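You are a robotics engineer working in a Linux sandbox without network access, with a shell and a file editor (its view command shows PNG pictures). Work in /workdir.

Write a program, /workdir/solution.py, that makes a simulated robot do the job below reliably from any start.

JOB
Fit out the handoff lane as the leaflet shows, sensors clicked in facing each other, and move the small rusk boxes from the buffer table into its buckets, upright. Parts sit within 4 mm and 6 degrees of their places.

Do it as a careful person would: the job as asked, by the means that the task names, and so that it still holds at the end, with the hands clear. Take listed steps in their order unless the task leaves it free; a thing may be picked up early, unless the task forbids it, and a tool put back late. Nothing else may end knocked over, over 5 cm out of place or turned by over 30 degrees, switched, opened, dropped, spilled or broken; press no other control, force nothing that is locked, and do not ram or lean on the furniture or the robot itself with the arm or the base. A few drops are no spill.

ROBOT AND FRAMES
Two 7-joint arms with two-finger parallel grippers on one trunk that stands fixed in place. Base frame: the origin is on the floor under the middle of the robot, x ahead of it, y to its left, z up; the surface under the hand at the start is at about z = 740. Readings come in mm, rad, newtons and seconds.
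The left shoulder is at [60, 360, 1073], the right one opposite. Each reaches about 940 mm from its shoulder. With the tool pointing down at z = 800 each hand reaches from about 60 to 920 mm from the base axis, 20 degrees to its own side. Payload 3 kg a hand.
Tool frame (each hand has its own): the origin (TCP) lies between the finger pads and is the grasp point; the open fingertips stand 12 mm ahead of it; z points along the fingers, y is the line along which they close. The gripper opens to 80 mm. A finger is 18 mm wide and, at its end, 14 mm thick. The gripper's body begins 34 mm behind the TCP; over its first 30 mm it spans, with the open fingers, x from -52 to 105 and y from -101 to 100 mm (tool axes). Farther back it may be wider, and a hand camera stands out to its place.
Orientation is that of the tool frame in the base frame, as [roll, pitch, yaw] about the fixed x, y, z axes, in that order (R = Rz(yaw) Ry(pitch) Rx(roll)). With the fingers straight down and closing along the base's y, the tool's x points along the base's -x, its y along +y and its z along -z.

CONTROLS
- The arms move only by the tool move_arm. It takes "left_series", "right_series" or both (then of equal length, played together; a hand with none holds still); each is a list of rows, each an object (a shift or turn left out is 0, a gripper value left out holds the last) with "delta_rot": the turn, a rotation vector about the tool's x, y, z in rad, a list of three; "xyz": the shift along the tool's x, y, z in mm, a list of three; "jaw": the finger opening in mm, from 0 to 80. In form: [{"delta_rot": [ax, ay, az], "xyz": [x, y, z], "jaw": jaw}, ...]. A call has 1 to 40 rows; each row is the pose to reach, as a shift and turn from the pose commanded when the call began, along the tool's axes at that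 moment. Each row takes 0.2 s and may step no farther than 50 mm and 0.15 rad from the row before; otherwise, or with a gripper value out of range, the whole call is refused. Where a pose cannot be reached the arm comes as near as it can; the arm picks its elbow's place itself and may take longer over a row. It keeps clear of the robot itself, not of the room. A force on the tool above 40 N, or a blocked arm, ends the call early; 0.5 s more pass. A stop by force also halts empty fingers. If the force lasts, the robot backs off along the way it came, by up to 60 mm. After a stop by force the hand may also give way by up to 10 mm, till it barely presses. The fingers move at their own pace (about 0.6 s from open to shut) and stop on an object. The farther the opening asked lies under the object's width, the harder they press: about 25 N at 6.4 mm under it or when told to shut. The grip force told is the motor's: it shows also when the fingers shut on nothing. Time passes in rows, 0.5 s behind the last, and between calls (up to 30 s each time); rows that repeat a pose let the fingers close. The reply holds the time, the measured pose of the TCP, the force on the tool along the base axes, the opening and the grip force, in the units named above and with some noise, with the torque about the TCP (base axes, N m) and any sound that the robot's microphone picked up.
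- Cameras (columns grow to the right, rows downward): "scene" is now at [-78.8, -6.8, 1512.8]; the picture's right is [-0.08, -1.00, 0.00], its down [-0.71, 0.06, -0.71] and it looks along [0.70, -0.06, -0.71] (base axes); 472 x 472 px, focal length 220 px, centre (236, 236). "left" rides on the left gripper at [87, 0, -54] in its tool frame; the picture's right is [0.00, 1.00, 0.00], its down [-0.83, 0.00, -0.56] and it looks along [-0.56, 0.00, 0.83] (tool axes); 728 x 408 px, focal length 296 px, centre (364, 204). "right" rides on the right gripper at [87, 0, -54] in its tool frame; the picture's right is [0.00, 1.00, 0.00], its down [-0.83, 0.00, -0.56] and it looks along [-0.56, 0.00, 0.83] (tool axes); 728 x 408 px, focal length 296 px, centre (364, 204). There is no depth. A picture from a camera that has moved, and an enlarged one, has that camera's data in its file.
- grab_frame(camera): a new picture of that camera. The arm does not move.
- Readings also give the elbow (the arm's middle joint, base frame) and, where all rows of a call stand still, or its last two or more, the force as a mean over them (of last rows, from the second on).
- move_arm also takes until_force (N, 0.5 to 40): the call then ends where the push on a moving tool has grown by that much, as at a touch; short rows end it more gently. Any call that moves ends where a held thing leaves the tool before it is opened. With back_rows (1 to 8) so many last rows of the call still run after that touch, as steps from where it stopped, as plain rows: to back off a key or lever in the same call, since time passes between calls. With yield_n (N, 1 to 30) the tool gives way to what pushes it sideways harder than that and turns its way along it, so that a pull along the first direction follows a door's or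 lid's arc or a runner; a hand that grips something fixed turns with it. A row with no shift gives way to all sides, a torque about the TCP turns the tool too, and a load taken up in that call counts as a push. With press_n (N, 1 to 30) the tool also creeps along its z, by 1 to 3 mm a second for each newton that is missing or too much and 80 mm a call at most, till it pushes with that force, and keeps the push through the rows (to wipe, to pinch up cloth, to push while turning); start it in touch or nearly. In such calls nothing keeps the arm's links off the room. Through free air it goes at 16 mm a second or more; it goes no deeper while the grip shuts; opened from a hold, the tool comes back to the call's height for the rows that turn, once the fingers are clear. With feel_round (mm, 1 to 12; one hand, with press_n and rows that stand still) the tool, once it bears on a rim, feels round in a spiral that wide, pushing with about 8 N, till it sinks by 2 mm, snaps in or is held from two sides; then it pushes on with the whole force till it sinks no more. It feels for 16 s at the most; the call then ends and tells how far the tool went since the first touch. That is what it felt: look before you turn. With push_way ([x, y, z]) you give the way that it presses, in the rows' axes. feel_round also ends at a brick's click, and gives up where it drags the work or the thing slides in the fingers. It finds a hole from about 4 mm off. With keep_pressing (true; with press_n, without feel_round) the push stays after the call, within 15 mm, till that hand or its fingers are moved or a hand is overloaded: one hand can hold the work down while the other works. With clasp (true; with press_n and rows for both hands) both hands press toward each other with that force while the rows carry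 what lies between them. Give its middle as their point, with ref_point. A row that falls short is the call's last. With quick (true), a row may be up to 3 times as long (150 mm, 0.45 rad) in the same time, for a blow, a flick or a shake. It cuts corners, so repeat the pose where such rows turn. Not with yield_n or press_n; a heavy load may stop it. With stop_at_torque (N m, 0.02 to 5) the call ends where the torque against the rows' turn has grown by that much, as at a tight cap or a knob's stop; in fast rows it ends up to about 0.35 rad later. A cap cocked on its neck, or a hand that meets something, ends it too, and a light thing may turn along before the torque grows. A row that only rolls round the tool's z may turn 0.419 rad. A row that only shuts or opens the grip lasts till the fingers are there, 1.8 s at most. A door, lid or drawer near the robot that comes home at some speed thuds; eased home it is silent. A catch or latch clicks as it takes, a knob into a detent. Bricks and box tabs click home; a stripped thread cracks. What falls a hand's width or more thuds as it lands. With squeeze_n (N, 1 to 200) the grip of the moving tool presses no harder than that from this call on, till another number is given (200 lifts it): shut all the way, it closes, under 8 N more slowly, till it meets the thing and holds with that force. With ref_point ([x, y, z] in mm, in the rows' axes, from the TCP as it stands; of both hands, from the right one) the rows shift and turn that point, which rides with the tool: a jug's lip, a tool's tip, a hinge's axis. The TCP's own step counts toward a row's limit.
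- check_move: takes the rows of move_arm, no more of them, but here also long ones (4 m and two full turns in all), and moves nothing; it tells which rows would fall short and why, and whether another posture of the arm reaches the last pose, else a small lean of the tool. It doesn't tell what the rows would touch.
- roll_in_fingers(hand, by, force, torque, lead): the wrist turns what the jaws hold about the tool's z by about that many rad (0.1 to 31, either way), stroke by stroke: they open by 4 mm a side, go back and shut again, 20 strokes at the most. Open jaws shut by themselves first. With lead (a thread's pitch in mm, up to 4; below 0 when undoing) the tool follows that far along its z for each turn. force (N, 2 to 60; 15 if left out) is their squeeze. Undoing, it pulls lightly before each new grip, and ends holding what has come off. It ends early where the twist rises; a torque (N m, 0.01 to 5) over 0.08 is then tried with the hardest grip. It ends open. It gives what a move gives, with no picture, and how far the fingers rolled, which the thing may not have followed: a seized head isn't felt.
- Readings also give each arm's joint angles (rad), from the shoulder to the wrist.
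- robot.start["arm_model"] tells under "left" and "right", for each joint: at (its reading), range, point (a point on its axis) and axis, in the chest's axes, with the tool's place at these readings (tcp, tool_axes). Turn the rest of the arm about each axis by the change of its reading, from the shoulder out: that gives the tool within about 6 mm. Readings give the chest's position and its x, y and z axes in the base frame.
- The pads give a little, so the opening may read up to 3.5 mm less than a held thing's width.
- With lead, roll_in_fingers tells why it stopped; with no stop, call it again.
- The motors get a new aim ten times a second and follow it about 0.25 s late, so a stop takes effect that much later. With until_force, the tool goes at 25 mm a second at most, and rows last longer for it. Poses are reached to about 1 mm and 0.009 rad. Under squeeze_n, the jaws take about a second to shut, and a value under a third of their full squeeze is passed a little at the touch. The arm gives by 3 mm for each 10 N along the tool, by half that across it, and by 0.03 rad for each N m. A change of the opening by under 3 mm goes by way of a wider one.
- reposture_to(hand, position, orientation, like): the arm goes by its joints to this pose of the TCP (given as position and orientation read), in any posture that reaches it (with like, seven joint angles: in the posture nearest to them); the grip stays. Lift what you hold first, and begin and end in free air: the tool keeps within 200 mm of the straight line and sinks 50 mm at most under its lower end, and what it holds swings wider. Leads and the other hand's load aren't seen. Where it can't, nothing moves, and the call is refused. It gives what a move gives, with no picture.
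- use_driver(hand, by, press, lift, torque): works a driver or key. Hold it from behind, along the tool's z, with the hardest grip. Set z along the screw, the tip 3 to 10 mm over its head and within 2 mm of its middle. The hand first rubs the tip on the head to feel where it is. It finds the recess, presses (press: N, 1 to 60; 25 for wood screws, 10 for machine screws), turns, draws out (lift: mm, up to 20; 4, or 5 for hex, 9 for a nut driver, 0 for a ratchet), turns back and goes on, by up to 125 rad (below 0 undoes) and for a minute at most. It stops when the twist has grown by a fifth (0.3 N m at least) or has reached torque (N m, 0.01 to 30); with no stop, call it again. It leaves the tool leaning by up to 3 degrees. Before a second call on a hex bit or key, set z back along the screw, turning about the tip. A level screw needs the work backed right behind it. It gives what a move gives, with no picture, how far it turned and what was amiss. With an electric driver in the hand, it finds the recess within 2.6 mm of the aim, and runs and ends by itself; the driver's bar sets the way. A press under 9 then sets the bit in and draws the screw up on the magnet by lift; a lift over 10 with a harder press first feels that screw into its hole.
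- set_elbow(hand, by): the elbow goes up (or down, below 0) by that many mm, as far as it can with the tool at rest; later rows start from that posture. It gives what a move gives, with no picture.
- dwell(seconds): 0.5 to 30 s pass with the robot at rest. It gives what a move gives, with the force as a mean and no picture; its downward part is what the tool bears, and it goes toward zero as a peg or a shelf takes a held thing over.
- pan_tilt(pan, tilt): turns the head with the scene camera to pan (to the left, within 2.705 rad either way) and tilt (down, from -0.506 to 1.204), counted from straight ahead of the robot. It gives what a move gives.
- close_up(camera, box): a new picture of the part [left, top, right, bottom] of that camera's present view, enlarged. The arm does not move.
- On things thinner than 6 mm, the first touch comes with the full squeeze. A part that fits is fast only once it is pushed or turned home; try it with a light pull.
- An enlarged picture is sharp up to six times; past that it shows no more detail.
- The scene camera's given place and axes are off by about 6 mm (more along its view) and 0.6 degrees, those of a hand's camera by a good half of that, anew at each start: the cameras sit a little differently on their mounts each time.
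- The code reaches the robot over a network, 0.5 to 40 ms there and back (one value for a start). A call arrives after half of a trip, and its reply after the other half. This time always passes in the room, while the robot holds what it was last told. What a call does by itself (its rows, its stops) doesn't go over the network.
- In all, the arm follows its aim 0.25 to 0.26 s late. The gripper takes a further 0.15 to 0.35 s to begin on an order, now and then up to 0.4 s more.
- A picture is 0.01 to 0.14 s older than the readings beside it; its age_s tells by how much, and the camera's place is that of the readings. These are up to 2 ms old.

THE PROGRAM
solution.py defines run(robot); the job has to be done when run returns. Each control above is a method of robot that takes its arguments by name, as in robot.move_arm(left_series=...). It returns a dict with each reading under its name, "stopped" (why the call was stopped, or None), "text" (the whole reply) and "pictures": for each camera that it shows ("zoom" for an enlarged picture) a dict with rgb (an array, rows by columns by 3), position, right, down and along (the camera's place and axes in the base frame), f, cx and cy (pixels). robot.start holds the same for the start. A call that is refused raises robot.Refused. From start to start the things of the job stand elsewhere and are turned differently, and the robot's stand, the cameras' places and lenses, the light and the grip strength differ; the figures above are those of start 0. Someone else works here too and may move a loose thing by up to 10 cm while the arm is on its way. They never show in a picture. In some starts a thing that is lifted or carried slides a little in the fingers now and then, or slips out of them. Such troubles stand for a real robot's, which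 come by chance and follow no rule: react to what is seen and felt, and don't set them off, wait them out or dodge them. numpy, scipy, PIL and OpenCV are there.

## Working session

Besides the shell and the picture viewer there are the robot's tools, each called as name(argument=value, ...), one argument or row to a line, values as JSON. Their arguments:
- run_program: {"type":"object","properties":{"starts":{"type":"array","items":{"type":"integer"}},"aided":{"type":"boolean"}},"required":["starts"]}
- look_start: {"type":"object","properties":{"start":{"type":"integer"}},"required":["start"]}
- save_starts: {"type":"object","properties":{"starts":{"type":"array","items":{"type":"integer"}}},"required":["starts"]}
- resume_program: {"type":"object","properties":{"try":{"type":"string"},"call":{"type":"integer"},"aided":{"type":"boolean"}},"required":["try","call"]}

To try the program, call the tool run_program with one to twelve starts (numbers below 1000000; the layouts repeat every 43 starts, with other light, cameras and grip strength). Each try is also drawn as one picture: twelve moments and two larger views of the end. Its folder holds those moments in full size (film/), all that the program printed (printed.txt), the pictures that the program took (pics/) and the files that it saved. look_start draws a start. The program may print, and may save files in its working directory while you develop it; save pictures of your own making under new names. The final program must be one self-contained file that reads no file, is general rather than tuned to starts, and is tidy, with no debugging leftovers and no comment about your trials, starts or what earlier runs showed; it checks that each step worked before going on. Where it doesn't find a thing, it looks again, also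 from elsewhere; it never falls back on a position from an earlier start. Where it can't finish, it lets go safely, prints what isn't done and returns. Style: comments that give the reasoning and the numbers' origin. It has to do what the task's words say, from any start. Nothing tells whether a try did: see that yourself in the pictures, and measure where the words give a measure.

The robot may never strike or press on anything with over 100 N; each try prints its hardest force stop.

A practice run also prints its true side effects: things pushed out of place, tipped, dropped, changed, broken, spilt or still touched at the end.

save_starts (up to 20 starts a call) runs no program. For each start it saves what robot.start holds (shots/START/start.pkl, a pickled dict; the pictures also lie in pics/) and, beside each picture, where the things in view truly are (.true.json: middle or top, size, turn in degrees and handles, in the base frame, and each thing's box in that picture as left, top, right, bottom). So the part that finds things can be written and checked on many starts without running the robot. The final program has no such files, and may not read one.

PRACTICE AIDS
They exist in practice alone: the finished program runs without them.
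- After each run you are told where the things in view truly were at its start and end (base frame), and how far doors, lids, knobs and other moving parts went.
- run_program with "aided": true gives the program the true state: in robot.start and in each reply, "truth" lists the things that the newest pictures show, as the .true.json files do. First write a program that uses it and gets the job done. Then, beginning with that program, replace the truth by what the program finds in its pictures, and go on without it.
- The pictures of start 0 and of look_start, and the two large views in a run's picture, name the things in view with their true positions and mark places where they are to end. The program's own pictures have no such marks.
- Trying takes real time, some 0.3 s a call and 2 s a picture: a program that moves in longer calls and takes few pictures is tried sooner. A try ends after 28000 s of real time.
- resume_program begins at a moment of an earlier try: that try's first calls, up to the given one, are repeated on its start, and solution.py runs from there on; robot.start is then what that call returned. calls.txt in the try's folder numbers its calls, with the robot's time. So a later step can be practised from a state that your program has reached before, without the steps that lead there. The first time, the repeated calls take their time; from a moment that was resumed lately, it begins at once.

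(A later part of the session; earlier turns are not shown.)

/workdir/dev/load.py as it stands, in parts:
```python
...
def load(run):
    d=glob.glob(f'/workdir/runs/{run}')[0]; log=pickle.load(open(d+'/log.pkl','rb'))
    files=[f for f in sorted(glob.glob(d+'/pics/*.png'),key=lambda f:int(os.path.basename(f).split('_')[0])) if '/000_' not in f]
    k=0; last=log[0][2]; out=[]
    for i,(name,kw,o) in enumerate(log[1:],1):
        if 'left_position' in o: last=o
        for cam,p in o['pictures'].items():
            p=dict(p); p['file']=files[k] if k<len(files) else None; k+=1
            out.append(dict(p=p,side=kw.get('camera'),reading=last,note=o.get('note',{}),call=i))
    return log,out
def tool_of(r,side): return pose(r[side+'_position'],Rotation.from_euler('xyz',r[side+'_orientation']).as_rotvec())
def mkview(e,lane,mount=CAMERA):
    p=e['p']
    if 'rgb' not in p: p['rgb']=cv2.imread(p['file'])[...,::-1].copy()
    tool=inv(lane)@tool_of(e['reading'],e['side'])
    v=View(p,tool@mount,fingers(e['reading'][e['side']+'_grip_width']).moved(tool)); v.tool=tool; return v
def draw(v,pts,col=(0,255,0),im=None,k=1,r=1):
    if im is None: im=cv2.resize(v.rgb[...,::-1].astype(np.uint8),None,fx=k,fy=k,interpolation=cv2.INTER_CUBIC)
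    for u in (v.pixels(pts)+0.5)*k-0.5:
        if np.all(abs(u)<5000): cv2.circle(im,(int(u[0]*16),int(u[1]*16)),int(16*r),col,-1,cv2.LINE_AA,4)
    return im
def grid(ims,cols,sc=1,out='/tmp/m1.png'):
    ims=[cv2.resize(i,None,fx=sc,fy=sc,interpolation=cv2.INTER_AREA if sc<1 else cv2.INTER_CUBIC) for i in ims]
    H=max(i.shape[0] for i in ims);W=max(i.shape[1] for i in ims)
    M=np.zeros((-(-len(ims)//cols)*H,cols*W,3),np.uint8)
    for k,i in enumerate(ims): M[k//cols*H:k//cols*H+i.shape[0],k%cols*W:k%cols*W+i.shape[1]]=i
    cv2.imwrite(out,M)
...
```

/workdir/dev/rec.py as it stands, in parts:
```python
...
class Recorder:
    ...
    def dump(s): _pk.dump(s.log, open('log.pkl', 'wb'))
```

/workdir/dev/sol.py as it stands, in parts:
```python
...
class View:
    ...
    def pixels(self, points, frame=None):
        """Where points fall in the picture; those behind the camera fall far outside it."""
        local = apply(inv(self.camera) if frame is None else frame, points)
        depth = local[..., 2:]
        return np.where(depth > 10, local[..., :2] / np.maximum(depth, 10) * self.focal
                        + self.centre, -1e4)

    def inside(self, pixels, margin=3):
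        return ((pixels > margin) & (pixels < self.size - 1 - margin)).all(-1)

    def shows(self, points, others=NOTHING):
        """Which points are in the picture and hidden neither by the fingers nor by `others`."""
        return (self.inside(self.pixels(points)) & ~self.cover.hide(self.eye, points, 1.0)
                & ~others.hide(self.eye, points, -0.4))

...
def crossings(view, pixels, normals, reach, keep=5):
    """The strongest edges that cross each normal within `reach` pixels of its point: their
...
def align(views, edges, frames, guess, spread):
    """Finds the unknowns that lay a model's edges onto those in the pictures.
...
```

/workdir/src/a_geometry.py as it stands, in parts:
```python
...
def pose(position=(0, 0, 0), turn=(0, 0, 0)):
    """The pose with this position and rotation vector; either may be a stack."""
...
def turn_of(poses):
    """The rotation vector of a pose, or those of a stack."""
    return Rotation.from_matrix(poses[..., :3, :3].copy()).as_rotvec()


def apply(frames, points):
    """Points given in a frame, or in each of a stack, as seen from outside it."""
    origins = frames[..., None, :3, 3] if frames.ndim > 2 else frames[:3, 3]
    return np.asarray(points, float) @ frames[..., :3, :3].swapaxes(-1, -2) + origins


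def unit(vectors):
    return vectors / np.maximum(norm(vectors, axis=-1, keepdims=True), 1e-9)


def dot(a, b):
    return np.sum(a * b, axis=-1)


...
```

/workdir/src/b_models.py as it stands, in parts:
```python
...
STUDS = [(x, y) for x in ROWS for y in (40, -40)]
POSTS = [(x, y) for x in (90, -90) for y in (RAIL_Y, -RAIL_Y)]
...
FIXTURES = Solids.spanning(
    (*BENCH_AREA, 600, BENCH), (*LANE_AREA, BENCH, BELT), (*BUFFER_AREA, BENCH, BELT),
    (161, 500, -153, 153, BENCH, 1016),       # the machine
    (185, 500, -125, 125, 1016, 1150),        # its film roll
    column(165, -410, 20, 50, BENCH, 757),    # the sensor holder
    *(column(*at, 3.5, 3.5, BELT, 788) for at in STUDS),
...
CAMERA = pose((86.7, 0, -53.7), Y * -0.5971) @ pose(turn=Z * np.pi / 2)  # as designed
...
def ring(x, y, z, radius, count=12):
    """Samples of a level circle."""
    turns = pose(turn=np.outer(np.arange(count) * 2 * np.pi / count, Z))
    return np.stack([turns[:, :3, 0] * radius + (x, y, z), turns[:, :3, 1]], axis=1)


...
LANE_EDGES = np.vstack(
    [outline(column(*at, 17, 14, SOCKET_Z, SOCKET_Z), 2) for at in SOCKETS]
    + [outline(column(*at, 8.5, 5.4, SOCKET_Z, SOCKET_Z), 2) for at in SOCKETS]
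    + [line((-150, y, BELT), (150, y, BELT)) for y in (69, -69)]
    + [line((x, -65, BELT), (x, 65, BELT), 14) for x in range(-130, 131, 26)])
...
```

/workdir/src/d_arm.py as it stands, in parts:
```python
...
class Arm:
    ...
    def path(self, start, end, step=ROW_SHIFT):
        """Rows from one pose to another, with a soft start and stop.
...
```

run_program(
  starts=[0,1,2,3],
)

```text
start 0: the program ran to its end; ended at 117 s after 68 calls; force stops 0; side effects: none; picture: runs/011_start0/film.png
truly, at the start (base frame, mm): lane bucket middle [649.0, -264.0, 756.0], turned 75.0 degrees; lane bucket middle [464.0, -180.0, 756.0], turned 56.0 degrees; lane bucket middle [563.0, -510.0, 756.0], turned -156.0 degrees; lane bucket middle [840.0, -252.0, 756.0], turned 95.0 degrees; guide rail middle [622.0, -387.0, 750.0], turned -93.0 degrees; guide rail middle [645.0, -430.0, 750.0], turned -89.0 degrees; small rusk box middle [782.0, 330.0, 817.0], turned -91.0 degrees; small rusk box middle [532.0, 396.0, 817.0], turned 149.0 degrees; small rusk box middle [609.0, 384.0, 817.0], turned -96.0 degrees; small rusk box middle [631.0, 233.0, 817.0], turned 43.0 degrees; small rusk box middle [776.0, 397.0, 817.0], turned -91.0 degrees; small rusk box middle [707.0, 245.0, 817.0], turned -92.0 degrees; small rusk box middle [628.0, 309.0, 817.0], turned -93.0 degrees; small rusk box middle [706.0, 322.0, 817.0], turned 42.0 degrees; small rusk box middle [538.0, 295.0, 817.0], turned -67.0 degrees; small rusk box middle [706.0, 392.0, 817.0], turned -87.0 degrees
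truly, at the end (base frame, mm): lane bucket middle [649.0, -264.0, 756.0], turned 75.0 degrees; lane bucket middle [464.0, -180.0, 756.0], turned 56.0 degrees; lane bucket middle [563.0, -510.0, 756.0], turned -156.0 degrees; lane bucket middle [840.0, -252.0, 756.0], turned 95.0 degrees; guide rail middle [622.0, -387.0, 750.0], turned -93.0 degrees; guide rail middle [645.0, -430.0, 750.0], turned -89.0 degrees; small rusk box middle [782.0, 330.0, 817.0], turned -91.0 degrees; small rusk box middle [532.0, 396.0, 817.0], turned 149.0 degrees; small rusk box middle [609.0, 384.0, 817.0], turned -96.0 degrees; small rusk box middle [631.0, 233.0, 817.0], turned 43.0 degrees; small rusk box middle [776.0, 397.0, 817.0], turned -91.0 degrees; small rusk box middle [707.0, 245.0, 817.0], turned -92.0 degrees; small rusk box middle [628.0, 309.0, 817.0], turned -93.0 degrees; small rusk box middle [706.0, 322.0, 817.0], turned 42.0 degrees; small rusk box middle [538.0, 295.0, 817.0], turned -67.0 degrees; small rusk box middle [706.0, 392.0, 817.0], turned -87.0 degrees
left [665.21   0.57  -0.07] yaw 1.985308271955559 mount [ 3.29  1.52  0.42] [-0.60 -3.87  1.83] cpu 2
right [665.10   0.84  -0.14] yaw 5.469083100600305 mount [ 2.39  3.17 -4.98] [ 1.03  1.61 -1.98] cpu 4
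yby rrb ybr bry ['eye', 'reflector'] [ 335.23 -387.67  860.10]
bucket [ 172.82 -253.91  739.73] 5.0
bucket [-105.94 -510.06  740.28] 114.0
bucket [ -18.21 -264.90  739.99] 165.0
bucket [-202.63 -179.47  740.15] 145.0
rail [ -22.83 -430.39  739.95] 1.0
rail [ -45.37 -387.58  739.81] 176.0
eye [ -63.07 -147.90  739.40] -99.0
reflector [  73.02 -187.07  739.19] 178.0
cpu 33

start 1: the program ran to its end; ended at 115 s after 68 calls; force stops 0; side effects: none; picture: runs/011_start1/film.png
truly, at the start (base frame, mm): lane bucket middle [570.0, -132.0, 756.0], turned -84.0 degrees; lane bucket middle [426.0, 1.0, 756.0], turned -82.0 degrees; lane bucket middle [726.0, -188.0, 756.0], turned -90.0 degrees; lane bucket middle [827.0, -151.0, 756.0], turned -81.0 degrees; guide rail middle [536.0, -252.0, 750.0], turned -96.0 degrees; guide rail middle [594.0, -403.0, 750.0], turned -91.0 degrees; small rusk box middle [797.0, 397.0, 817.0], turned -87.0 degrees; small rusk box middle [543.0, 492.0, 817.0], turned -76.0 degrees; small rusk box middle [616.0, 474.0, 817.0], turned -84.0 degrees; small rusk box middle [639.0, 347.0, 817.0], turned -85.0 degrees; small rusk box middle [787.0, 495.0, 817.0], turned -87.0 degrees; small rusk box middle [706.0, 327.0, 817.0], turned -87.0 degrees; small rusk box middle [618.0, 409.0, 817.0], turned -99.0 degrees; small rusk box middle [719.0, 428.0, 817.0], turned 177.0 degrees; small rusk box middle [531.0, 421.0, 817.0], turned -82.0 degrees; small rusk box middle [698.0, 491.0, 817.0], turned -82.0 degrees
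truly, at the end (base frame, mm): lane bucket middle [570.0, -132.0, 756.0], turned -84.0 degrees; lane bucket middle [426.0, 1.0, 756.0], turned -82.0 degrees; lane bucket middle [726.0, -188.0, 756.0], turned -90.0 degrees; lane bucket middle [827.0, -151.0, 756.0], turned -81.0 degrees; guide rail middle [536.0, -252.0, 750.0], turned -96.0 degrees; guide rail middle [594.0, -403.0, 750.0], turned -91.0 degrees; small rusk box middle [797.0, 397.0, 817.0], turned -87.0 degrees; small rusk box middle [543.0, 492.0, 817.0], turned -76.0 degrees; small rusk box middle [616.0, 474.0, 817.0], turned -84.0 degrees; small rusk box middle [639.0, 347.0, 817.0], turned -85.0 degrees; small rusk box middle [787.0, 495.0, 817.0], turned -87.0 degrees; small rusk box middle [706.0, 327.0, 817.0], turned -87.0 degrees; small rusk box middle [618.0, 409.0, 817.0], turned -99.0 degrees; small rusk box middle [719.0, 428.0, 817.0], turned 177.0 degrees; small rusk box middle [531.0, 421.0, 817.0], turned -82.0 degrees; small rusk box middle [698.0, 491.0, 817.0], turned -82.0 degrees
left [664.98 100.13  -0.19] yaw 0.5241903892961628 mount [ 0.06 -1.50 -0.34] [ 5.66 -1.34 -0.27] cpu 2
right [665.13 100.02  -0.19] yaw 0.8532092010643625 mount [-1.03  1.91  3.17] [  0.27  10.80   1.44] cpu 4
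yby rrb ybr bry ['eye', 'reflector'] [ 325.63 -458.03  860.10]
bucket [-239.50  -98.70  740.15] 8.0
bucket [ 161.03 -250.40  739.78] 9.0
bucket [  60.74 -288.30  739.61] 0.0
bucket [ -95.55 -232.27  739.70] 6.0
rail [ -71.49 -502.47  739.69] 179.0
rail [-130.12 -351.27  739.81] 174.0
eye [  18.82 -170.07  740.02] -68.0
reflector [  53.54 -398.19  738.81] 47.0
cpu 32

start 2: the program ran to its end; ended at 147 s after 84 calls; force stops 0; side effects: none; picture: runs/011_start2/film.png
truly, at the start (base frame, mm): lane bucket middle [514.0, -278.0, 756.0], turned -39.0 degrees; lane bucket middle [642.0, -295.0, 756.0], turned -84.0 degrees; lane bucket middle [739.0, -308.0, 756.0], turned -89.0 degrees; lane bucket middle [819.0, -310.0, 756.0], turned -95.0 degrees; guide rail middle [556.0, -416.0, 750.0], turned -93.0 degrees; guide rail middle [605.0, -556.0, 750.0], turned 46.0 degrees; small rusk box middle [785.0, 273.0, 817.0], turned -67.0 degrees; small rusk box middle [555.0, 338.0, 817.0], turned 124.0 degrees; small rusk box middle [634.0, 362.0, 817.0], turned 178.0 degrees; small rusk box middle [637.0, 171.0, 817.0], turned -95.0 degrees; small rusk box middle [771.0, 358.0, 817.0], turned 89.0 degrees; small rusk box middle [712.0, 191.0, 817.0], turned -137.0 degrees; small rusk box middle [632.0, 269.0, 817.0], turned 68.0 degrees; small rusk box middle [711.0, 281.0, 817.0], turned -81.0 degrees; small rusk box middle [527.0, 259.0, 817.0], turned -91.0 degrees; small rusk box middle [706.0, 342.0, 817.0], turned -87.0 degrees
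truly, at the end (base frame, mm): lane bucket middle [514.0, -278.0, 756.0], turned -39.0 degrees; lane bucket middle [642.0, -295.0, 756.0], turned -84.0 degrees; lane bucket middle [739.0, -308.0, 756.0], turned -89.0 degrees; lane bucket middle [819.0, -310.0, 756.0], turned -95.0 degrees; guide rail middle [556.0, -416.0, 750.0], turned -93.0 degrees; guide rail middle [605.0, -556.0, 750.0], turned 46.0 degrees; small rusk box middle [785.0, 273.0, 817.0], turned -67.0 degrees; small rusk box middle [555.0, 338.0, 817.0], turned 124.0 degrees; small rusk box middle [634.0, 362.0, 817.0], turned 178.0 degrees; small rusk box middle [637.0, 171.0, 817.0], turned -95.0 degrees; small rusk box middle [771.0, 358.0, 817.0], turned 89.0 degrees; small rusk box middle [712.0, 191.0, 817.0], turned -137.0 degrees; small rusk box middle [632.0, 269.0, 817.0], turned 68.0 degrees; small rusk box middle [711.0, 281.0, 817.0], turned -81.0 degrees; small rusk box middle [527.0, 259.0, 817.0], turned -91.0 degrees; small rusk box middle [706.0, 342.0, 817.0], turned -87.0 degrees
left [664.90 -49.64  -0.10] yaw 1.586751651177264 mount [-1.99 -0.67 -2.38] [ 1.26  0.44  4.64] cpu 2
right [664.94 -49.69  -0.12] yaw 1.0904884326346176 mount [ 1.65  1.35 -4.94] [-4.42  2.97  6.13] cpu 4
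yby rrb ybr bry ['eye', 'reflector'] [ 323.77 -425.33  860.10]
bucket [ -23.90 -245.67  740.24] 6.0
bucket [-151.56 -228.31  740.29] 51.0
bucket [  73.05 -258.09  740.02] 1.0
bucket [ 153.71 -260.49  739.89] 175.0
rail [ -60.93 -506.36  739.62] 136.0
rail [-109.46 -365.66  739.68] 177.0
eye [  20.55 -136.18  739.20] -32.0
reflector [  67.91 -549.96  739.67] 12.0
cpu 36

start 3: the program ran to its end; ended at 119 s after 68 calls; force stops 0; side effects: none; picture: runs/011_start3/film.png
truly, at the start (base frame, mm): lane bucket middle [401.0, -64.0, 756.0], turned 117.0 degrees; lane bucket middle [528.0, -219.0, 756.0], turned 169.0 degrees; lane bucket middle [796.0, -201.0, 756.0], turned -75.0 degrees; lane bucket middle [653.0, -98.0, 756.0], turned 179.0 degrees; guide rail middle [557.0, -482.0, 750.0], turned -70.0 degrees; guide rail middle [644.0, -368.0, 750.0], turned -87.0 degrees; small rusk box middle [791.0, 394.0, 817.0], turned 48.0 degrees; small rusk box middle [551.0, 487.0, 817.0], turned -77.0 degrees; small rusk box middle [624.0, 444.0, 817.0], turned -89.0 degrees; small rusk box middle [627.0, 266.0, 817.0], turned -143.0 degrees; small rusk box middle [766.0, 482.0, 817.0], turned -80.0 degrees; small rusk box middle [717.0, 289.0, 817.0], turned -91.0 degrees; small rusk box middle [610.0, 380.0, 817.0], turned -68.0 degrees; small rusk box middle [688.0, 371.0, 817.0], turned -72.0 degrees; small rusk box middle [535.0, 359.0, 817.0], turned -85.0 degrees; small rusk box middle [696.0, 450.0, 817.0], turned -92.0 degrees
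truly, at the end (base frame, mm): lane bucket middle [401.0, -64.0, 756.0], turned 117.0 degrees; lane bucket middle [528.0, -219.0, 756.0], turned 169.0 degrees; lane bucket middle [796.0, -201.0, 756.0], turned -75.0 degrees; lane bucket middle [653.0, -98.0, 756.0], turned 179.0 degrees; guide rail middle [557.0, -482.0, 750.0], turned -70.0 degrees; guide rail middle [644.0, -368.0, 750.0], turned -87.0 degrees; small rusk box middle [791.0, 394.0, 817.0], turned 48.0 degrees; small rusk box middle [551.0, 487.0, 817.0], turned -77.0 degrees; small rusk box middle [624.0, 444.0, 817.0], turned -89.0 degrees; small rusk box middle [627.0, 266.0, 817.0], turned -143.0 degrees; small rusk box middle [766.0, 482.0, 817.0], turned -80.0 degrees; small rusk box middle [717.0, 289.0, 817.0], turned -91.0 degrees; small rusk box middle [610.0, 380.0, 817.0], turned -68.0 degrees; small rusk box middle [688.0, 371.0, 817.0], turned -72.0 degrees; small rusk box middle [535.0, 359.0, 817.0], turned -85.0 degrees; small rusk box middle [696.0, 450.0, 817.0], turned -92.0 degrees
left [665.52  50.32  -0.03] yaw 2.6539945150481614 mount [-1.12 -0.43 -3.17] [ 4.53  0.01 -1.77] cpu 2
right [665.02  50.34  -0.12] yaw 3.0534099536099073 mount [-1.31  2.48 -8.20] [ 2.97 -0.81 -2.93] cpu 5
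yby rrb ybr bry ['eye', 'reflector'] [ 317.52 -436.30  860.10]
bucket [ -13.34 -148.41  738.31] 89.0
bucket [-264.27 -114.49  739.21] 27.0
bucket [-137.15 -269.92  739.42] 79.0
bucket [ 130.11 -252.02  739.70] 15.0
rail [-109.83 -532.69  741.19] 20.0
rail [ -22.91 -419.08  740.76] 3.0
eye [  63.21 -492.05  740.53] 105.0
reflector [  43.59 -337.25  738.94] 84.0
cpu 34
```

```bash
cd /workdir && cat > /tmp/t3.py <<'EOF'
import sys; sys.path.insert(0,'/workdir/dev')
from load import *
TR={0:(665,0),1:(665,100),2:(665,-50),3:(665,50)}
st=int(sys.argv[1]); side=sys.argv[2]
log,E=load(f'011_start{st}')
m=pickle.load(open(f'runs/011_start{st}/map.pkl','rb')); k=side=='right'
Es=[e for e in E if e['side']==side][:15]
V=[mkview(e,m['lanes'][k],m['mounts'][k]) for e in Es]
ims=[]
for v in V:
    ed=LANE_EDGES[v.shows(LANE_EDGES[:,0],FIXTURES)]
    ims.append(draw(v,ed[:,0],r=0.8))
grid(ims,3,0.75)
EOF
python /tmp/t3.py 0 right
```

```text
(no output)
```

View /tmp/m1.png

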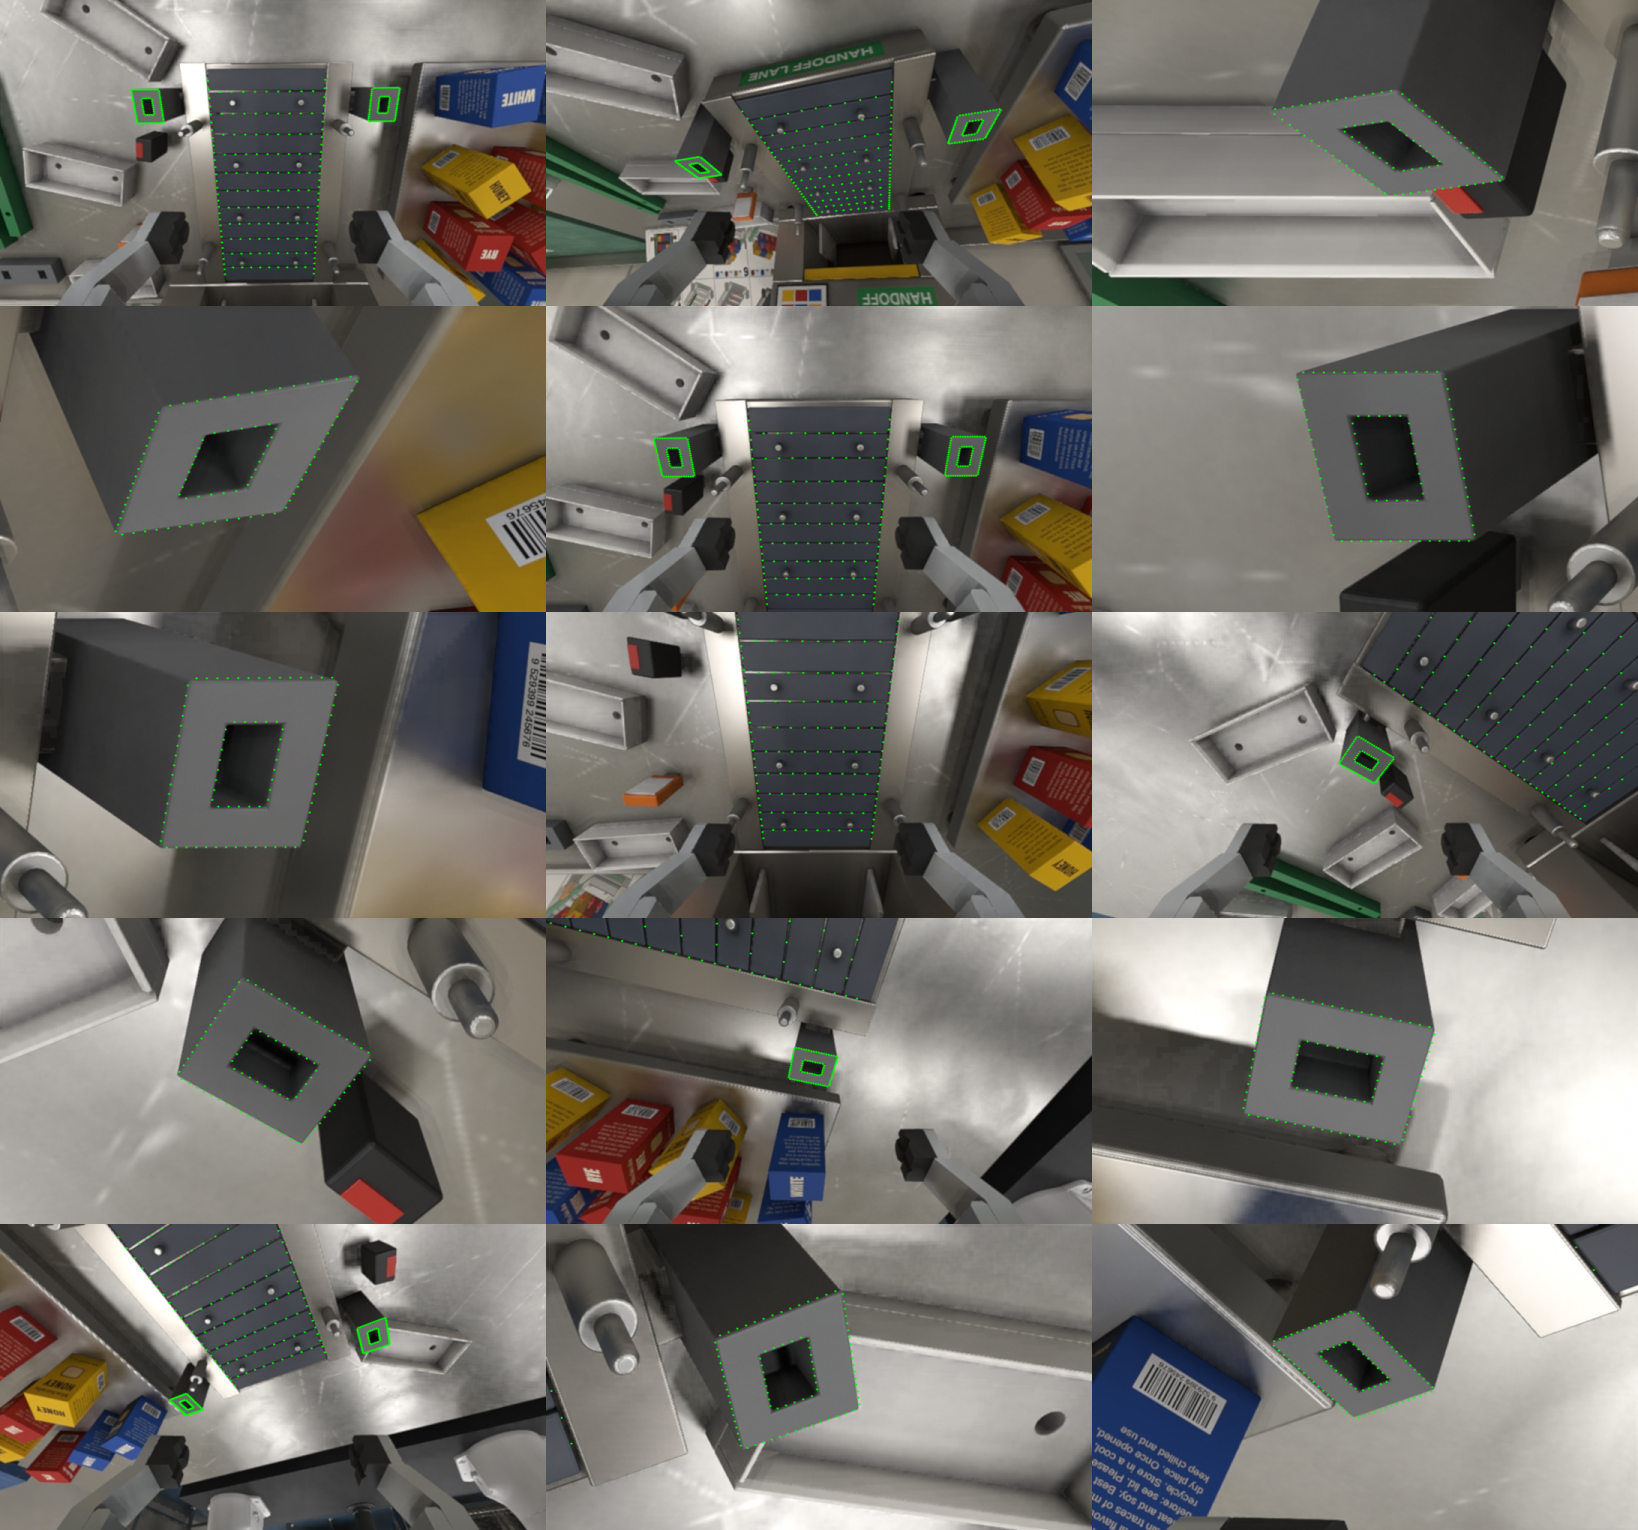

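```bash
cd /workdir && cat > /tmp/t4.py <<'EOF'
import sys; sys.path.insert(0,'/workdir/dev')
from load import *
TR={0:(665,0),1:(665,100),2:(665,-50),3:(665,50)}
def cam(p):
    T=pose(p['position']); T[:3,:3]=np.array([p['right'],p['down'],p['along']]).T; return T
for st,side in ((0,'right'),(3,'right'),(1,'left')):
    log,E=load(f'011_start{st}')
    m=pickle.load(open(f'runs/011_start{st}/map.pkl','rb')); k=side=='right'
    Es=[e for e in E if e['side']==side][:15]
    lane=pose((*TR[st],0))
    print(st,side,Es[0]['p']['position'],Es[0]['p']['right'])
    for e in Es:
        D=inv(CAMERA)@inv(tool_of(e['reading'],side))@cam(e['p'])
        v=mkview(e,lane,m['mounts'][k])
        s=''
        if v.focal<400:
            ed=LANE_EDGES[v.shows(LANE_EDGES[:,0],FIXTURES)]
            x,ag=align([v],[ed],lambda x:[inv(v.camera@pose(turn=x))],np.zeros(3),np.array([.005]*3)); s=(x*1e3,ag.mean().round(2))
        else:
            ed=LANE_EDGES[v.shows(LANE_EDGES[:,0],FIXTURES)]; ed=ed[ed[:,0,2]>800]
            x,ag=align([v],[ed],lambda x:[inv(v.camera)@pose((*x,0))],np.zeros(2),np.array([1,1.])); s=('     shift',x,ed[:,0,1].mean().round(),ag.mean().round(2))
        print(e['call'],D[:3,3],turn_of(D)*1e3,e['p'].get('age_s'),round(e['p']['f']),*s)
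EOF
python /tmp/t4.py
```

```text
0 right [ 524.9    5.6 1046.6] [0. 1. 0.]
26 [ 0.94 -1.02  0.86] [ 0.33  0.45 -0.85] 0.039 296 [-0.41 -2.28  3.47] 0.68
28 [ 1.26 -1.39 -0.37] [0.4  0.14 0.44] 0.04 296 [-0.45 -1.7   3.46] 0.64
29 [ 1.16 -1.38 -0.35] [0.47 0.09 0.44] 0.024 1471      shift [0.59 0.35] -122.0 0.83
30 [ 1.18 -1.32 -0.27] [0.54 0.01 0.46] 0.041 1355      shift [-0.75  0.11] 122.0 0.85
32 [ 1.07 -1.18  0.55] [ 0.62  2.03 -1.24] 0.041 296 [ 1.14 -0.99  4.09] 0.72
33 [ 1.07 -1.15  0.45] [ 0.42  2.13 -1.17] 0.045 1297      shift [0.71 0.24] -122.0 0.9
34 [ 1.07 -1.15  0.45] [ 0.42  2.11 -1.12] 0.028 1283      shift [-0.25 -0.03] 122.0 0.81
36 [ 1.11 -1.04  0.62] [0.69 1.9  1.05] 0.038 296 [2.13 2.55 2.  ] 0.73
38 [-0.22 -1.3  -0.06] [ 1.86  0.05 -0.84] 0.04 296 [-0.56 -3.78  3.07] 0.68
39 [-0.22 -1.3  -0.06] [ 1.94  0.05 -0.88] 0.023 1049      shift [0.45 0.38] -122.0 0.85
41 [0.53 0.71 1.55] [-2.12  1.36  0.3 ] 0.028 296 [ 1.74 -2.9   5.36] 0.71
42 [0.53 0.71 1.55] [-2.12  1.29  0.39] 0.022 1157      shift [-0.45  0.09] 122.0 0.84
44 [-0.54  0.3   1.43] [-1.54  0.37 -0.94] 0.033 296 [-2.59  1.62  5.06] 0.66
45 [-0.54  0.3   1.43] [-1.5   0.37 -0.94] 0.037 1311      shift [0.46 0.21] -122.0 0.77
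46 [-0.54  0.36  1.35] [-1.45  0.32 -0.86] 0.02 1471      shift [-0.3  -0.06] 122.0 0.81
3 right [ 543.1   45.  1046.7] [-0.  1.  0.]
26 [ 0.19 -1.65  0.56] [-0.4   0.85  0.42] 0.087 296 [-3.07 -0.85  7.47] 0.75
28 [-0.12 -1.18 -0.25] [-0.71 -0.41  0.72] 0.074 296 [-0.84  0.06  2.29] 0.72
29 [-0.12 -1.18 -0.25] [-0.67 -0.37  0.72] 0.081 1474      shift [0.01 0.12] -122.0 0.87
30 [-0.12 -1.18 -0.25] [-0.6  -0.42  0.71] 0.088 1355      shift [-0.72 -0.31] 122.0 0.88
32 [ 0.07 -1.55  0.63] [-1.    0.79  0.18] 0.088 296 [ 0.76 -0.2   2.39] 0.75
33 [ 0.07 -1.55  0.63] [-1.    0.79  0.18] 0.094 1296      shift [0.42 0.05] -122.0 0.91
34 [ 0.07 -1.55  0.63] [-1.1   0.79  0.18] 0.091 1296      shift [-0.26 -0.07] 122.0 0.84
36 [ 0.17 -1.4   0.27] [-0.65  1.71  0.07] 0.096 296 [0.77 4.4  0.92] 0.81
38 [-1.21 -0.95  0.42] [ 0.24  0.62 -1.29] 0.097 296 [ 0.41 -1.89 -0.2 ] 0.75
39 [-1.21 -0.95  0.42] [ 0.2   0.57 -1.42] 0.09 1040      shift [0.31 0.22] -122.0 0.92
41 [ 1.11 -0.1   0.98] [-1.69  0.22 -0.24] 0.093 296 [ 1.21 -1.44 -2.38] 0.8
42 [ 1.11 -0.1   0.98] [-1.69  0.24 -0.17] 0.1 1148      shift [-0.26  0.15] 122.0 0.85
44 [0.52 1.06 1.65] [-0.49 -1.27 -1.74] 0.098 296 [-0.18 -0.24  0.22] 0.74
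45 [0.52 1.06 1.65] [-0.48 -1.26 -1.7 ] 0.105 1311      shift [ 0.31 -0.11] -122.0 0.83
46 [0.43 1.09 1.68] [-0.39 -1.22 -1.63] 0.088 1471      shift [ 0.22 -0.21] 122.0 0.93
1 left [ 518.5   83.6 1047.3] [-0.  1. -0.]
3 [ 0.27 -0.36 -1.24] [ 0.52 -0.83 -0.3 ] 0.031 296 [-0.13 -0.77  0.97] 0.8
5 [ 0.34  0.38 -0.98] [ 0.13 -0.24 -0.3 ] 0.037 296 [-0.58 -1.31 -0.24] 0.78
6 [ 0.34  0.38 -0.98] [ 0.13 -0.24 -0.3 ] 0.047 1471      shift [-0.45 -0.1 ] 122.0 0.92
7 [ 0.29  0.43 -0.91] [ 0.13 -0.24 -0.3 ] 0.043 1005      shift [-0.5   0.19] -122.0 0.85
9 [ 0.18 -0.39 -1.16] [ 1.05  0.68 -0.01] 0.039 296 [ 0.14 -0.03  0.64] 0.79
10 [ 0.18 -0.39 -1.16] [ 0.95  0.68 -0.01] 0.035 1297      shift [-0.05 -0.09] 122.0 0.91
11 [ 0.18 -0.39 -1.16] [ 0.95  0.68 -0.01] 0.022 1296      shift [-0.07  0.18] -122.0 0.93
13 [ 0.18 -0.11 -1.13] [ 2.49  0.61 -1.53] 0.017 296 [-3.95  0.3  -0.21] 0.85
15 [ 0.51  0.38 -0.9 ] [-0.19  2.11 -0.63] 0.022 296 [-1.24 -0.97 -5.14] 0.82
16 [ 0.51  0.38 -0.9 ] [-0.15  2.11 -0.58] 0.019 1040      shift [-0.16 -0.07] 122.0 0.91
18 [-0.43  0.34 -0.87] [ 0.24 -1.86 -0.85] 0.015 296 [0.06 1.3  3.08] 0.78
19 [-0.43  0.34 -0.87] [ 0.25 -1.86 -0.91] 0.035 1163      shift [0.04 0.08] -122.0 0.92
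21 [-0.6   1.32 -0.54] [-0.03 -0.37 -0.62] 0.041 296 [-2.88 -0.47 -5.72] 0.78
22 [-0.6   1.38 -0.62] [-0.03 -0.37 -0.62] 0.037 1311      shift [ 0.25 -0.01] 122.0 0.92
23 [-0.6   1.38 -0.62] [-0.03 -0.37 -0.62] 0.044 1474      shift [0.32 0.32] -122.0 0.96
```

```bash
cd /workdir && cat > /tmp/t5.py <<'EOF'
import sys; sys.path.insert(0,'/workdir/dev')
from load import *
def cam(p):
    T=pose(p['position']); T[:3,:3]=np.array([p['right'],p['down'],p['along']]).T; return T
from scipy.optimize import least_squares
for st in (0,1,3):
    log,E=load(f'011_start{st}')
    R=[o for n,k,o in log[26:55] if 'left_position' in o]
    T=np.array([tool_of(r,'left') for r in R])
    print(len(T),'static pos sd',T[:,:3,3].std(0),'rot sd',turn_of(T@inv(T[0])).std(0)*1e3)
    for side in ('left','right'):
        Es=[e for e in E if e['side']==side and e['p']['f']<400]
        Ts=np.array([tool_of(e['reading'],side) for e in Es]); Cs=np.array([cam(e['p']) for e in Es])
        def res(x):
            P=Ts@CAMERA@pose(x[:3],x[3:6]); 
            return np.c_[Cs[:,:3,3]-P[:,:3,3]-x[6:9],turn_of(Cs@inv(pose(turn=x[9:])@P))*1e3]
        r=least_squares(lambda x:res(x).ravel(),np.zeros(12)); print(side,len(Es),r.x*np.repeat([1,1e3,1,1e3],3),'res',res(r.x).std(0))
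print([ (n,list(o.keys())) for n,k,o in log[27:30]])
print(log[28][2]['text']); print(log[29][2]['text'])
EOF
python /tmp/t5.py
```

```text
10 static pos sd [0.05 0.07 0.05] rot sd [0. 0. 0.]
left 10 [-0.09 -0.09  0.44 -0.18 -0.16  0.24 -0.1  -0.56  1.46  0.75  1.02  1.11] res [0.11 0.13 0.12 0.57 0.64 0.7 ]
right 12 [ 0.03  0.05  0.03 -0.42 -0.66  0.69 -0.8   1.07 -0.87  0.93  1.19  1.74] res [0.11 0.18 0.15 0.8  0.35 0.57]
10 static pos sd [0.06 0.08 0.04] rot sd [0.   0.   0.92]
left 10 [ 0.03 -0.03  0.02  0.09  0.07 -1.06 -0.58  0.17  1.04  0.48  0.99 -0.29] res [0.19 0.08 0.12 0.51 0.65 0.65]
right 12 [ 0.03 -0.08  0.38 -0.05 -0.2  -0.68  1.25  0.61 -0.44  0.59  1.39  0.27] res [0.1  0.13 0.2  0.62 0.39 0.83]
10 static pos sd [0.05 0.07 0.  ] rot sd [0. 0. 0.]
left 10 [ 0.02 -0.15  0.38 -0.31 -0.28 -0.19  0.43 -0.46  1.32  1.41 -0.12  0.69] res [0.15 0.1  0.09 0.46 0.56 0.48]
right 12 [-0.03 -0.13  0.71 -0.4   0.48 -1.26 -1.35  0.11 -0.21  1.26  0.07 -0.84] res [0.13 0.14 0.14 0.37 0.67 0.66]
[('move_arm', ['stopped', 'text', 'time', 'left_position', 'left_orientation', 'left_contact_force', 'left_mean force', 'left_moment', 'left_grip_width', 'left_grasp_force', 'left_joint angles', 'left_elbow', 'right_position', 'right_orientation', 'right_contact_force', 'right_mean force', 'right_moment', 'right_grip_width', 'right_grasp_force', 'right_joint angles', 'right_elbow', "right joints allow a turn about the tool's z of", 'chest position', 'chest axes', 'head pan, tilt', 'pictures']), ('grab_frame', ['stopped', 'text', 'taken', 'pictures']), ('close_up', ['stopped', 'text', '4.99 times; it has an f, cx and cy of its own', 'pictures'])]
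taken
4.99 times; it has an f, cx and cy of its own
```

```bash
cd /workdir && cat > /tmp/t6.py <<'EOF'
import sys; sys.path.insert(0,'/workdir/dev')
from load import *
from scipy.optimize import least_squares
TR={0:(665,0),1:(665,100),2:(665,-50),3:(665,50)}
def cam(p):
    T=pose(p['position']); T[:3,:3]=np.array([p['right'],p['down'],p['along']]).T
    T[:3,:3]=Rotation.from_matrix(T[:3,:3]).as_matrix(); return T
D={}
for st in TR:
    log,E=load(f'011_start{st}')
    m=pickle.load(open(f'runs/011_start{st}/map.pkl','rb'))
    for k,side in enumerate(('left','right')):
        obs=[]
        for e in [e for e in E if e['side']==side][:15]:
            v=mkview(e,m['lanes'][k],m['mounts'][k])
            ed=LANE_EDGES[v.shows(LANE_EDGES[:,0],FIXTURES)]
            if len(ed)<5: continue
            x,ag=align([v],[ed],lambda x:[inv(v.camera@pose(x[3:],x[:3]))],np.zeros(6),np.array([.003]*3+[.5]*3))
            F=inv(v.camera@pose(x[3:],x[:3]))
            px=v.pixels(ed[:,0],F); n=unit(v.pixels(ed[:,0]+.1*ed[:,1],F)-px)[:,::-1]*(1,-1)
            mk,w=crossings(v,px,n,4); sc=w/(1+(mk/1.0)**2); j=sc.argmax(1); r=np.arange(len(j))
            ok=sc[r,j]>0.3
            obs.append(dict(P=ed[ok,0],T=ed[ok,1],px=((px+n*mk[r,j][:,None]-v.centre)/v.focal)[ok],n=n[ok],tool=tool_of(e['reading'],side),cam=cam(e['p']),f=v.focal))
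        D[st,side]=(obs,m['lanes'][k],m['mounts'][k])
pickle.dump(D,open('/tmp/obs.pkl','wb'))
EOF
python /tmp/t6.py; cat > /tmp/t7.py <<'EOF'
import sys; sys.path.insert(0,'/workdir/dev')
from load import *
from scipy.optimize import least_squares
TR={0:(665,0),1:(665,100),2:(665,-50),3:(665,50)}
D=pickle.load(open('/tmp/obs.pkl','rb'))
def solve(obs,lane,mount,src,extra,sel):
    def res(x):
        L=lane@pose(x[:3],Z*x[3]*1e-3); M=mount@pose(x[4:7],x[7:10]*1e-3); y=np.zeros(7); y[extra]=x[10:]
        out=[]
        for o in obs:
            T=o['tool'] if src=='tool' else o['cam']@inv(CAMERA)
            T=T.copy(); T[:3,:3]=pose(turn=y[:3]*1e-3)[:3,:3]@T[:3,:3]
            q=apply(inv(T@M)@L,o['P']); u=q[:,:2]/q[:,2:]
            u=u*(1+y[3]*1e-3+y[4]*1e-3*dot(u,u)[:,None])+y[5:7]*1e-3
            r=dot(u-o['px'],o['n'])*q[:,2]
            out.append(r[sel(o)])
        return np.concatenate(out)
    r=least_squares(res,np.zeros(10+len(extra)),loss='cauchy',f_scale=0.25)
    L=lane@pose(r.x[:3],Z*r.x[3]*1e-3)
    return L,r.x,np.median(abs(r.fun))
al=lambda o:np.ones(len(o['P']),bool); so=lambda o:o['P'][:,2]>800
noslat=lambda o:(o['P'][:,2]>800)|(abs(o['T'][:,0])>.5)
for name,src,extra,sel in (('tool','tool',[],al),('cam','cam',[],al),('tool+bias','tool',[0,1,2],al),('cam+bias','cam',[0,1,2],al),('tool+f,k','tool',[3,4],al),('tool+c','tool',[5,6],al),('tool noslat','tool',[],noslat),('tool sock','tool',[],so)):
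    print(name)
    for (st,side),(obs,lane,mount) in D.items():
        L,x,md=solve(obs,lane,mount,src,extra,sel)
        print('  ',st,side[0],L[:3,3]-(*TR[st],0),'yaw %.1f'%(turn_of(L)[2]*1e3),'med %.3f'%md,x[10:])
EOF
python /tmp/t7.py
```

```text
tool
   0 l [ 0.27  0.69 -0.59] yaw 2.7 med 0.201 []
   0 r [ 0.13  0.92 -0.18] yaw 5.5 med 0.206 []
   1 l [-0.05  0.16 -0.33] yaw 0.4 med 0.164 []
   1 r [ 0.1  -0.01 -0.28] yaw 0.9 med 0.190 []
   2 l [ 0.05  0.62 -1.09] yaw 3.4 med 0.199 []
   2 r [-0.12 -0.03  0.2 ] yaw -2.2 med 0.173 []
   3 l [ 0.29  0.11 -0.44] yaw 0.4 med 0.199 []
   3 r [-0.07  0.18 -0.51] yaw 1.5 med 0.192 []
cam
   0 l [0.01 0.29 0.83] yaw 2.8 med 0.204 []
   0 r [-0.99  2.23 -1.28] yaw 5.5 med 0.202 []
   1 l [-0.98  0.43  0.4 ] yaw 0.3 med 0.174 []
   1 r [ 0.94  0.6  -0.85] yaw -0.3 med 0.187 []
   2 l [ 0.66  0.3  -0.18] yaw 3.5 med 0.209 []
   2 r [-0.92  0.23 -0.82] yaw 0.4 med 0.199 []
   3 l [0.76 0.45 0.11] yaw 4.5 med 0.198 []
   3 r [-1.43  0.59 -0.71] yaw 2.0 med 0.191 []
tool+bias
   0 l [-0.1   0.36 -1.04] yaw 2.7 med 0.164 [-1.67  2.83 -1.13]
   0 r [ 0.18  1.14 -0.17] yaw 6.3 med 0.209 [ 0.83 -0.35  0.99]
   1 l [-0.1   0.01 -0.47] yaw 0.1 med 0.151 [-0.74  0.23 -1.72]
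   1 r [ 0.12  0.38 -0.18] yaw 2.0 med 0.176 [ 1.54 -0.2   0.33]
   2 l [-0.28  0.83 -1.14] yaw 4.4 med 0.189 [0.65 2.43 0.44]
   2 r [-0.13  0.59 -0.19] yaw 1.8 med 0.174 [0.94 0.24 1.37]
   3 l [-0.04  0.22 -0.51] yaw 1.2 med 0.183 [0.17 2.19 0.55]
   3 r [ 0.17  0.55 -0.36] yaw 2.8 med 0.169 [ 1.36 -1.72  0.95]
cam+bias
   0 l [-0.33  0.07  0.52] yaw 3.1 med 0.169 [-1.54  2.53 -0.05]
   0 r [-0.91  1.97 -1.27] yaw 4.2 med 0.188 [-0.62 -0.7  -1.44]
   1 l [-0.71  0.39  0.55] yaw 0.3 med 0.163 [-0.12 -1.44  1.44]
   1 r [ 1.31  0.85 -0.62] yaw 1.2 med 0.167 [ 0.44 -2.34 -0.12]
   2 l [ 0.09  0.51 -0.33] yaw 3.9 med 0.188 [ 1.46  4.77 -1.82]
   2 r [-1.06  0.41 -0.94] yaw 0.8 med 0.185 [ 0.81  0.96 -0.26]
   3 l [ 0.42  0.15 -0.14] yaw 3.9 med 0.175 [-1.35  2.33 -0.75]
   3 r [-1.06  0.57 -0.45] yaw 2.6 med 0.160 [-0.37 -2.9   1.59]
tool+f,k
   0 l [ 0.27  0.72 -0.65] yaw 2.6 med 0.184 [-4.64  2.01]
   0 r [ 0.15  1.03 -0.15] yaw 6.1 med 0.213 [ 1.13 -8.64]
   1 l [-0.04  0.17 -0.35] yaw 0.4 med 0.168 [-1.79  0.48]
   1 r [ 0.13 -0.12 -0.38] yaw 0.5 med 0.189 [-7.21  0.24]
   2 l [ 0.06  0.62 -1.12] yaw 3.3 med 0.184 [-4.51 -0.42]
   2 r [-0.11  0.08  0.09] yaw -1.2 med 0.184 [-5.03 -4.46]
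   3 l [ 0.26  0.19 -0.68] yaw 0.9 med 0.199 [-3.74  2.2 ]
   3 r [-0.07  0.2  -0.5 ] yaw 1.7 med 0.193 [-0.6  -1.22]
tool+c
   0 l [ 0.24  0.51 -0.52] yaw 1.0 med 0.179 [5.21 7.62]
   0 r [ 0.15  0.82 -0.51] yaw 3.2 med 0.183 [11.6   2.66]
   1 l [-0.04  0.15 -0.34] yaw 0.2 med 0.164 [1.23 2.54]
   1 r [ 0.13  0.14 -0.29] yaw 1.3 med 0.164 [6.54 1.16]
   2 l [ 0.04  0.46 -0.93] yaw 1.7 med 0.199 [5.23 6.5 ]
   2 r [-0.1   0.04  0.04] yaw -1.7 med 0.177 [0.01 6.28]
   3 l [ 0.22 -0.09 -0.86] yaw -1.3 med 0.196 [ 4.12 11.55]
   3 r [-0.05  0.16 -0.55] yaw 1.0 med 0.177 [ 4.22 -7.24]
tool noslat
   0 l [ 0.01  0.71 -0.37] yaw 3.5 med 0.150 []
   0 r [0.06 0.97 0.01] yaw 5.8 med 0.159 []
   1 l [-0.12  0.31 -0.43] yaw 2.0 med 0.115 []
   1 r [ 0.05 -0.15 -0.27] yaw -0.4 med 0.154 []
   2 l [-0.14  0.56 -0.83] yaw 3.4 med 0.153 []
   2 r [-0.08  0.06  0.03] yaw -1.3 med 0.127 []
   3 l [ 0.07  0.31 -0.36] yaw 2.3 med 0.158 []
   3 r [-0.06  0.1  -0.7 ] yaw 0.7 med 0.143 []
tool sock
   0 l [-0.04  0.37 -0.07] yaw 1.4 med 0.124 []
   0 r [ 0.02  0.5  -0.31] yaw 2.4 med 0.120 []
   1 l [-0.13  0.28 -0.45] yaw 2.0 med 0.094 []
   1 r [ 0.05 -0.05 -0.26] yaw 0.4 med 0.120 []
   2 l [-0.1   0.14 -0.61] yaw 0.4 med 0.093 []
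   2 r [-0.08  0.13 -0.03] yaw -0.6 med 0.100 []
   3 l [ 0.08 -0.09 -0.3 ] yaw -0.5 med 0.110 []
   3 r [-0.07 -0.08 -0.78] yaw -0.4 med 0.118 []
```

```bash
cd /workdir && cat > /tmp/t8.py <<'EOF'
import sys; sys.path.insert(0,'/workdir/dev')
from load import *
TR={0:(665,0),1:(665,100),2:(665,-50),3:(665,50)}
ims=[]
for st,side in ((1,'left'),(1,'right'),(3,'right')):
    log,E=load(f'011_start{st}')
    m=pickle.load(open(f'runs/011_start{st}/map.pkl','rb')); k=side=='right'
    for e in [e for e in E if e['side']==side][:15]:
        v=mkview(e,m['lanes'][k],m['mounts'][k])
        if v.focal<400: continue
        for x,y in POSTS+STUDS:
            z=814 if abs(y)>50 else 786
            u=v.pixels(np.array([[x,y,z+6.]]))[0]
            if v.inside(u,70):
                pts=np.vstack([ring(x,y,814,6,24)[:,0],ring(x,y,832,2.2,12)[:,0],ring(x,y,831,3,12)[:,0]]) if z==814 else np.vstack([ring(x,y,788,3.5,24)[:,0],ring(x,y,780,3.5,24)[:,0]])
                im=draw(v,pts,k=2,r=1); a,b=(u*2).astype(int); ims.append(im[max(0,b-140):b+140,max(0,a-140):a+140])
print(len(ims)); grid(ims[:18],6,1)
EOF
python /tmp/t8.py
```

```text
8
```

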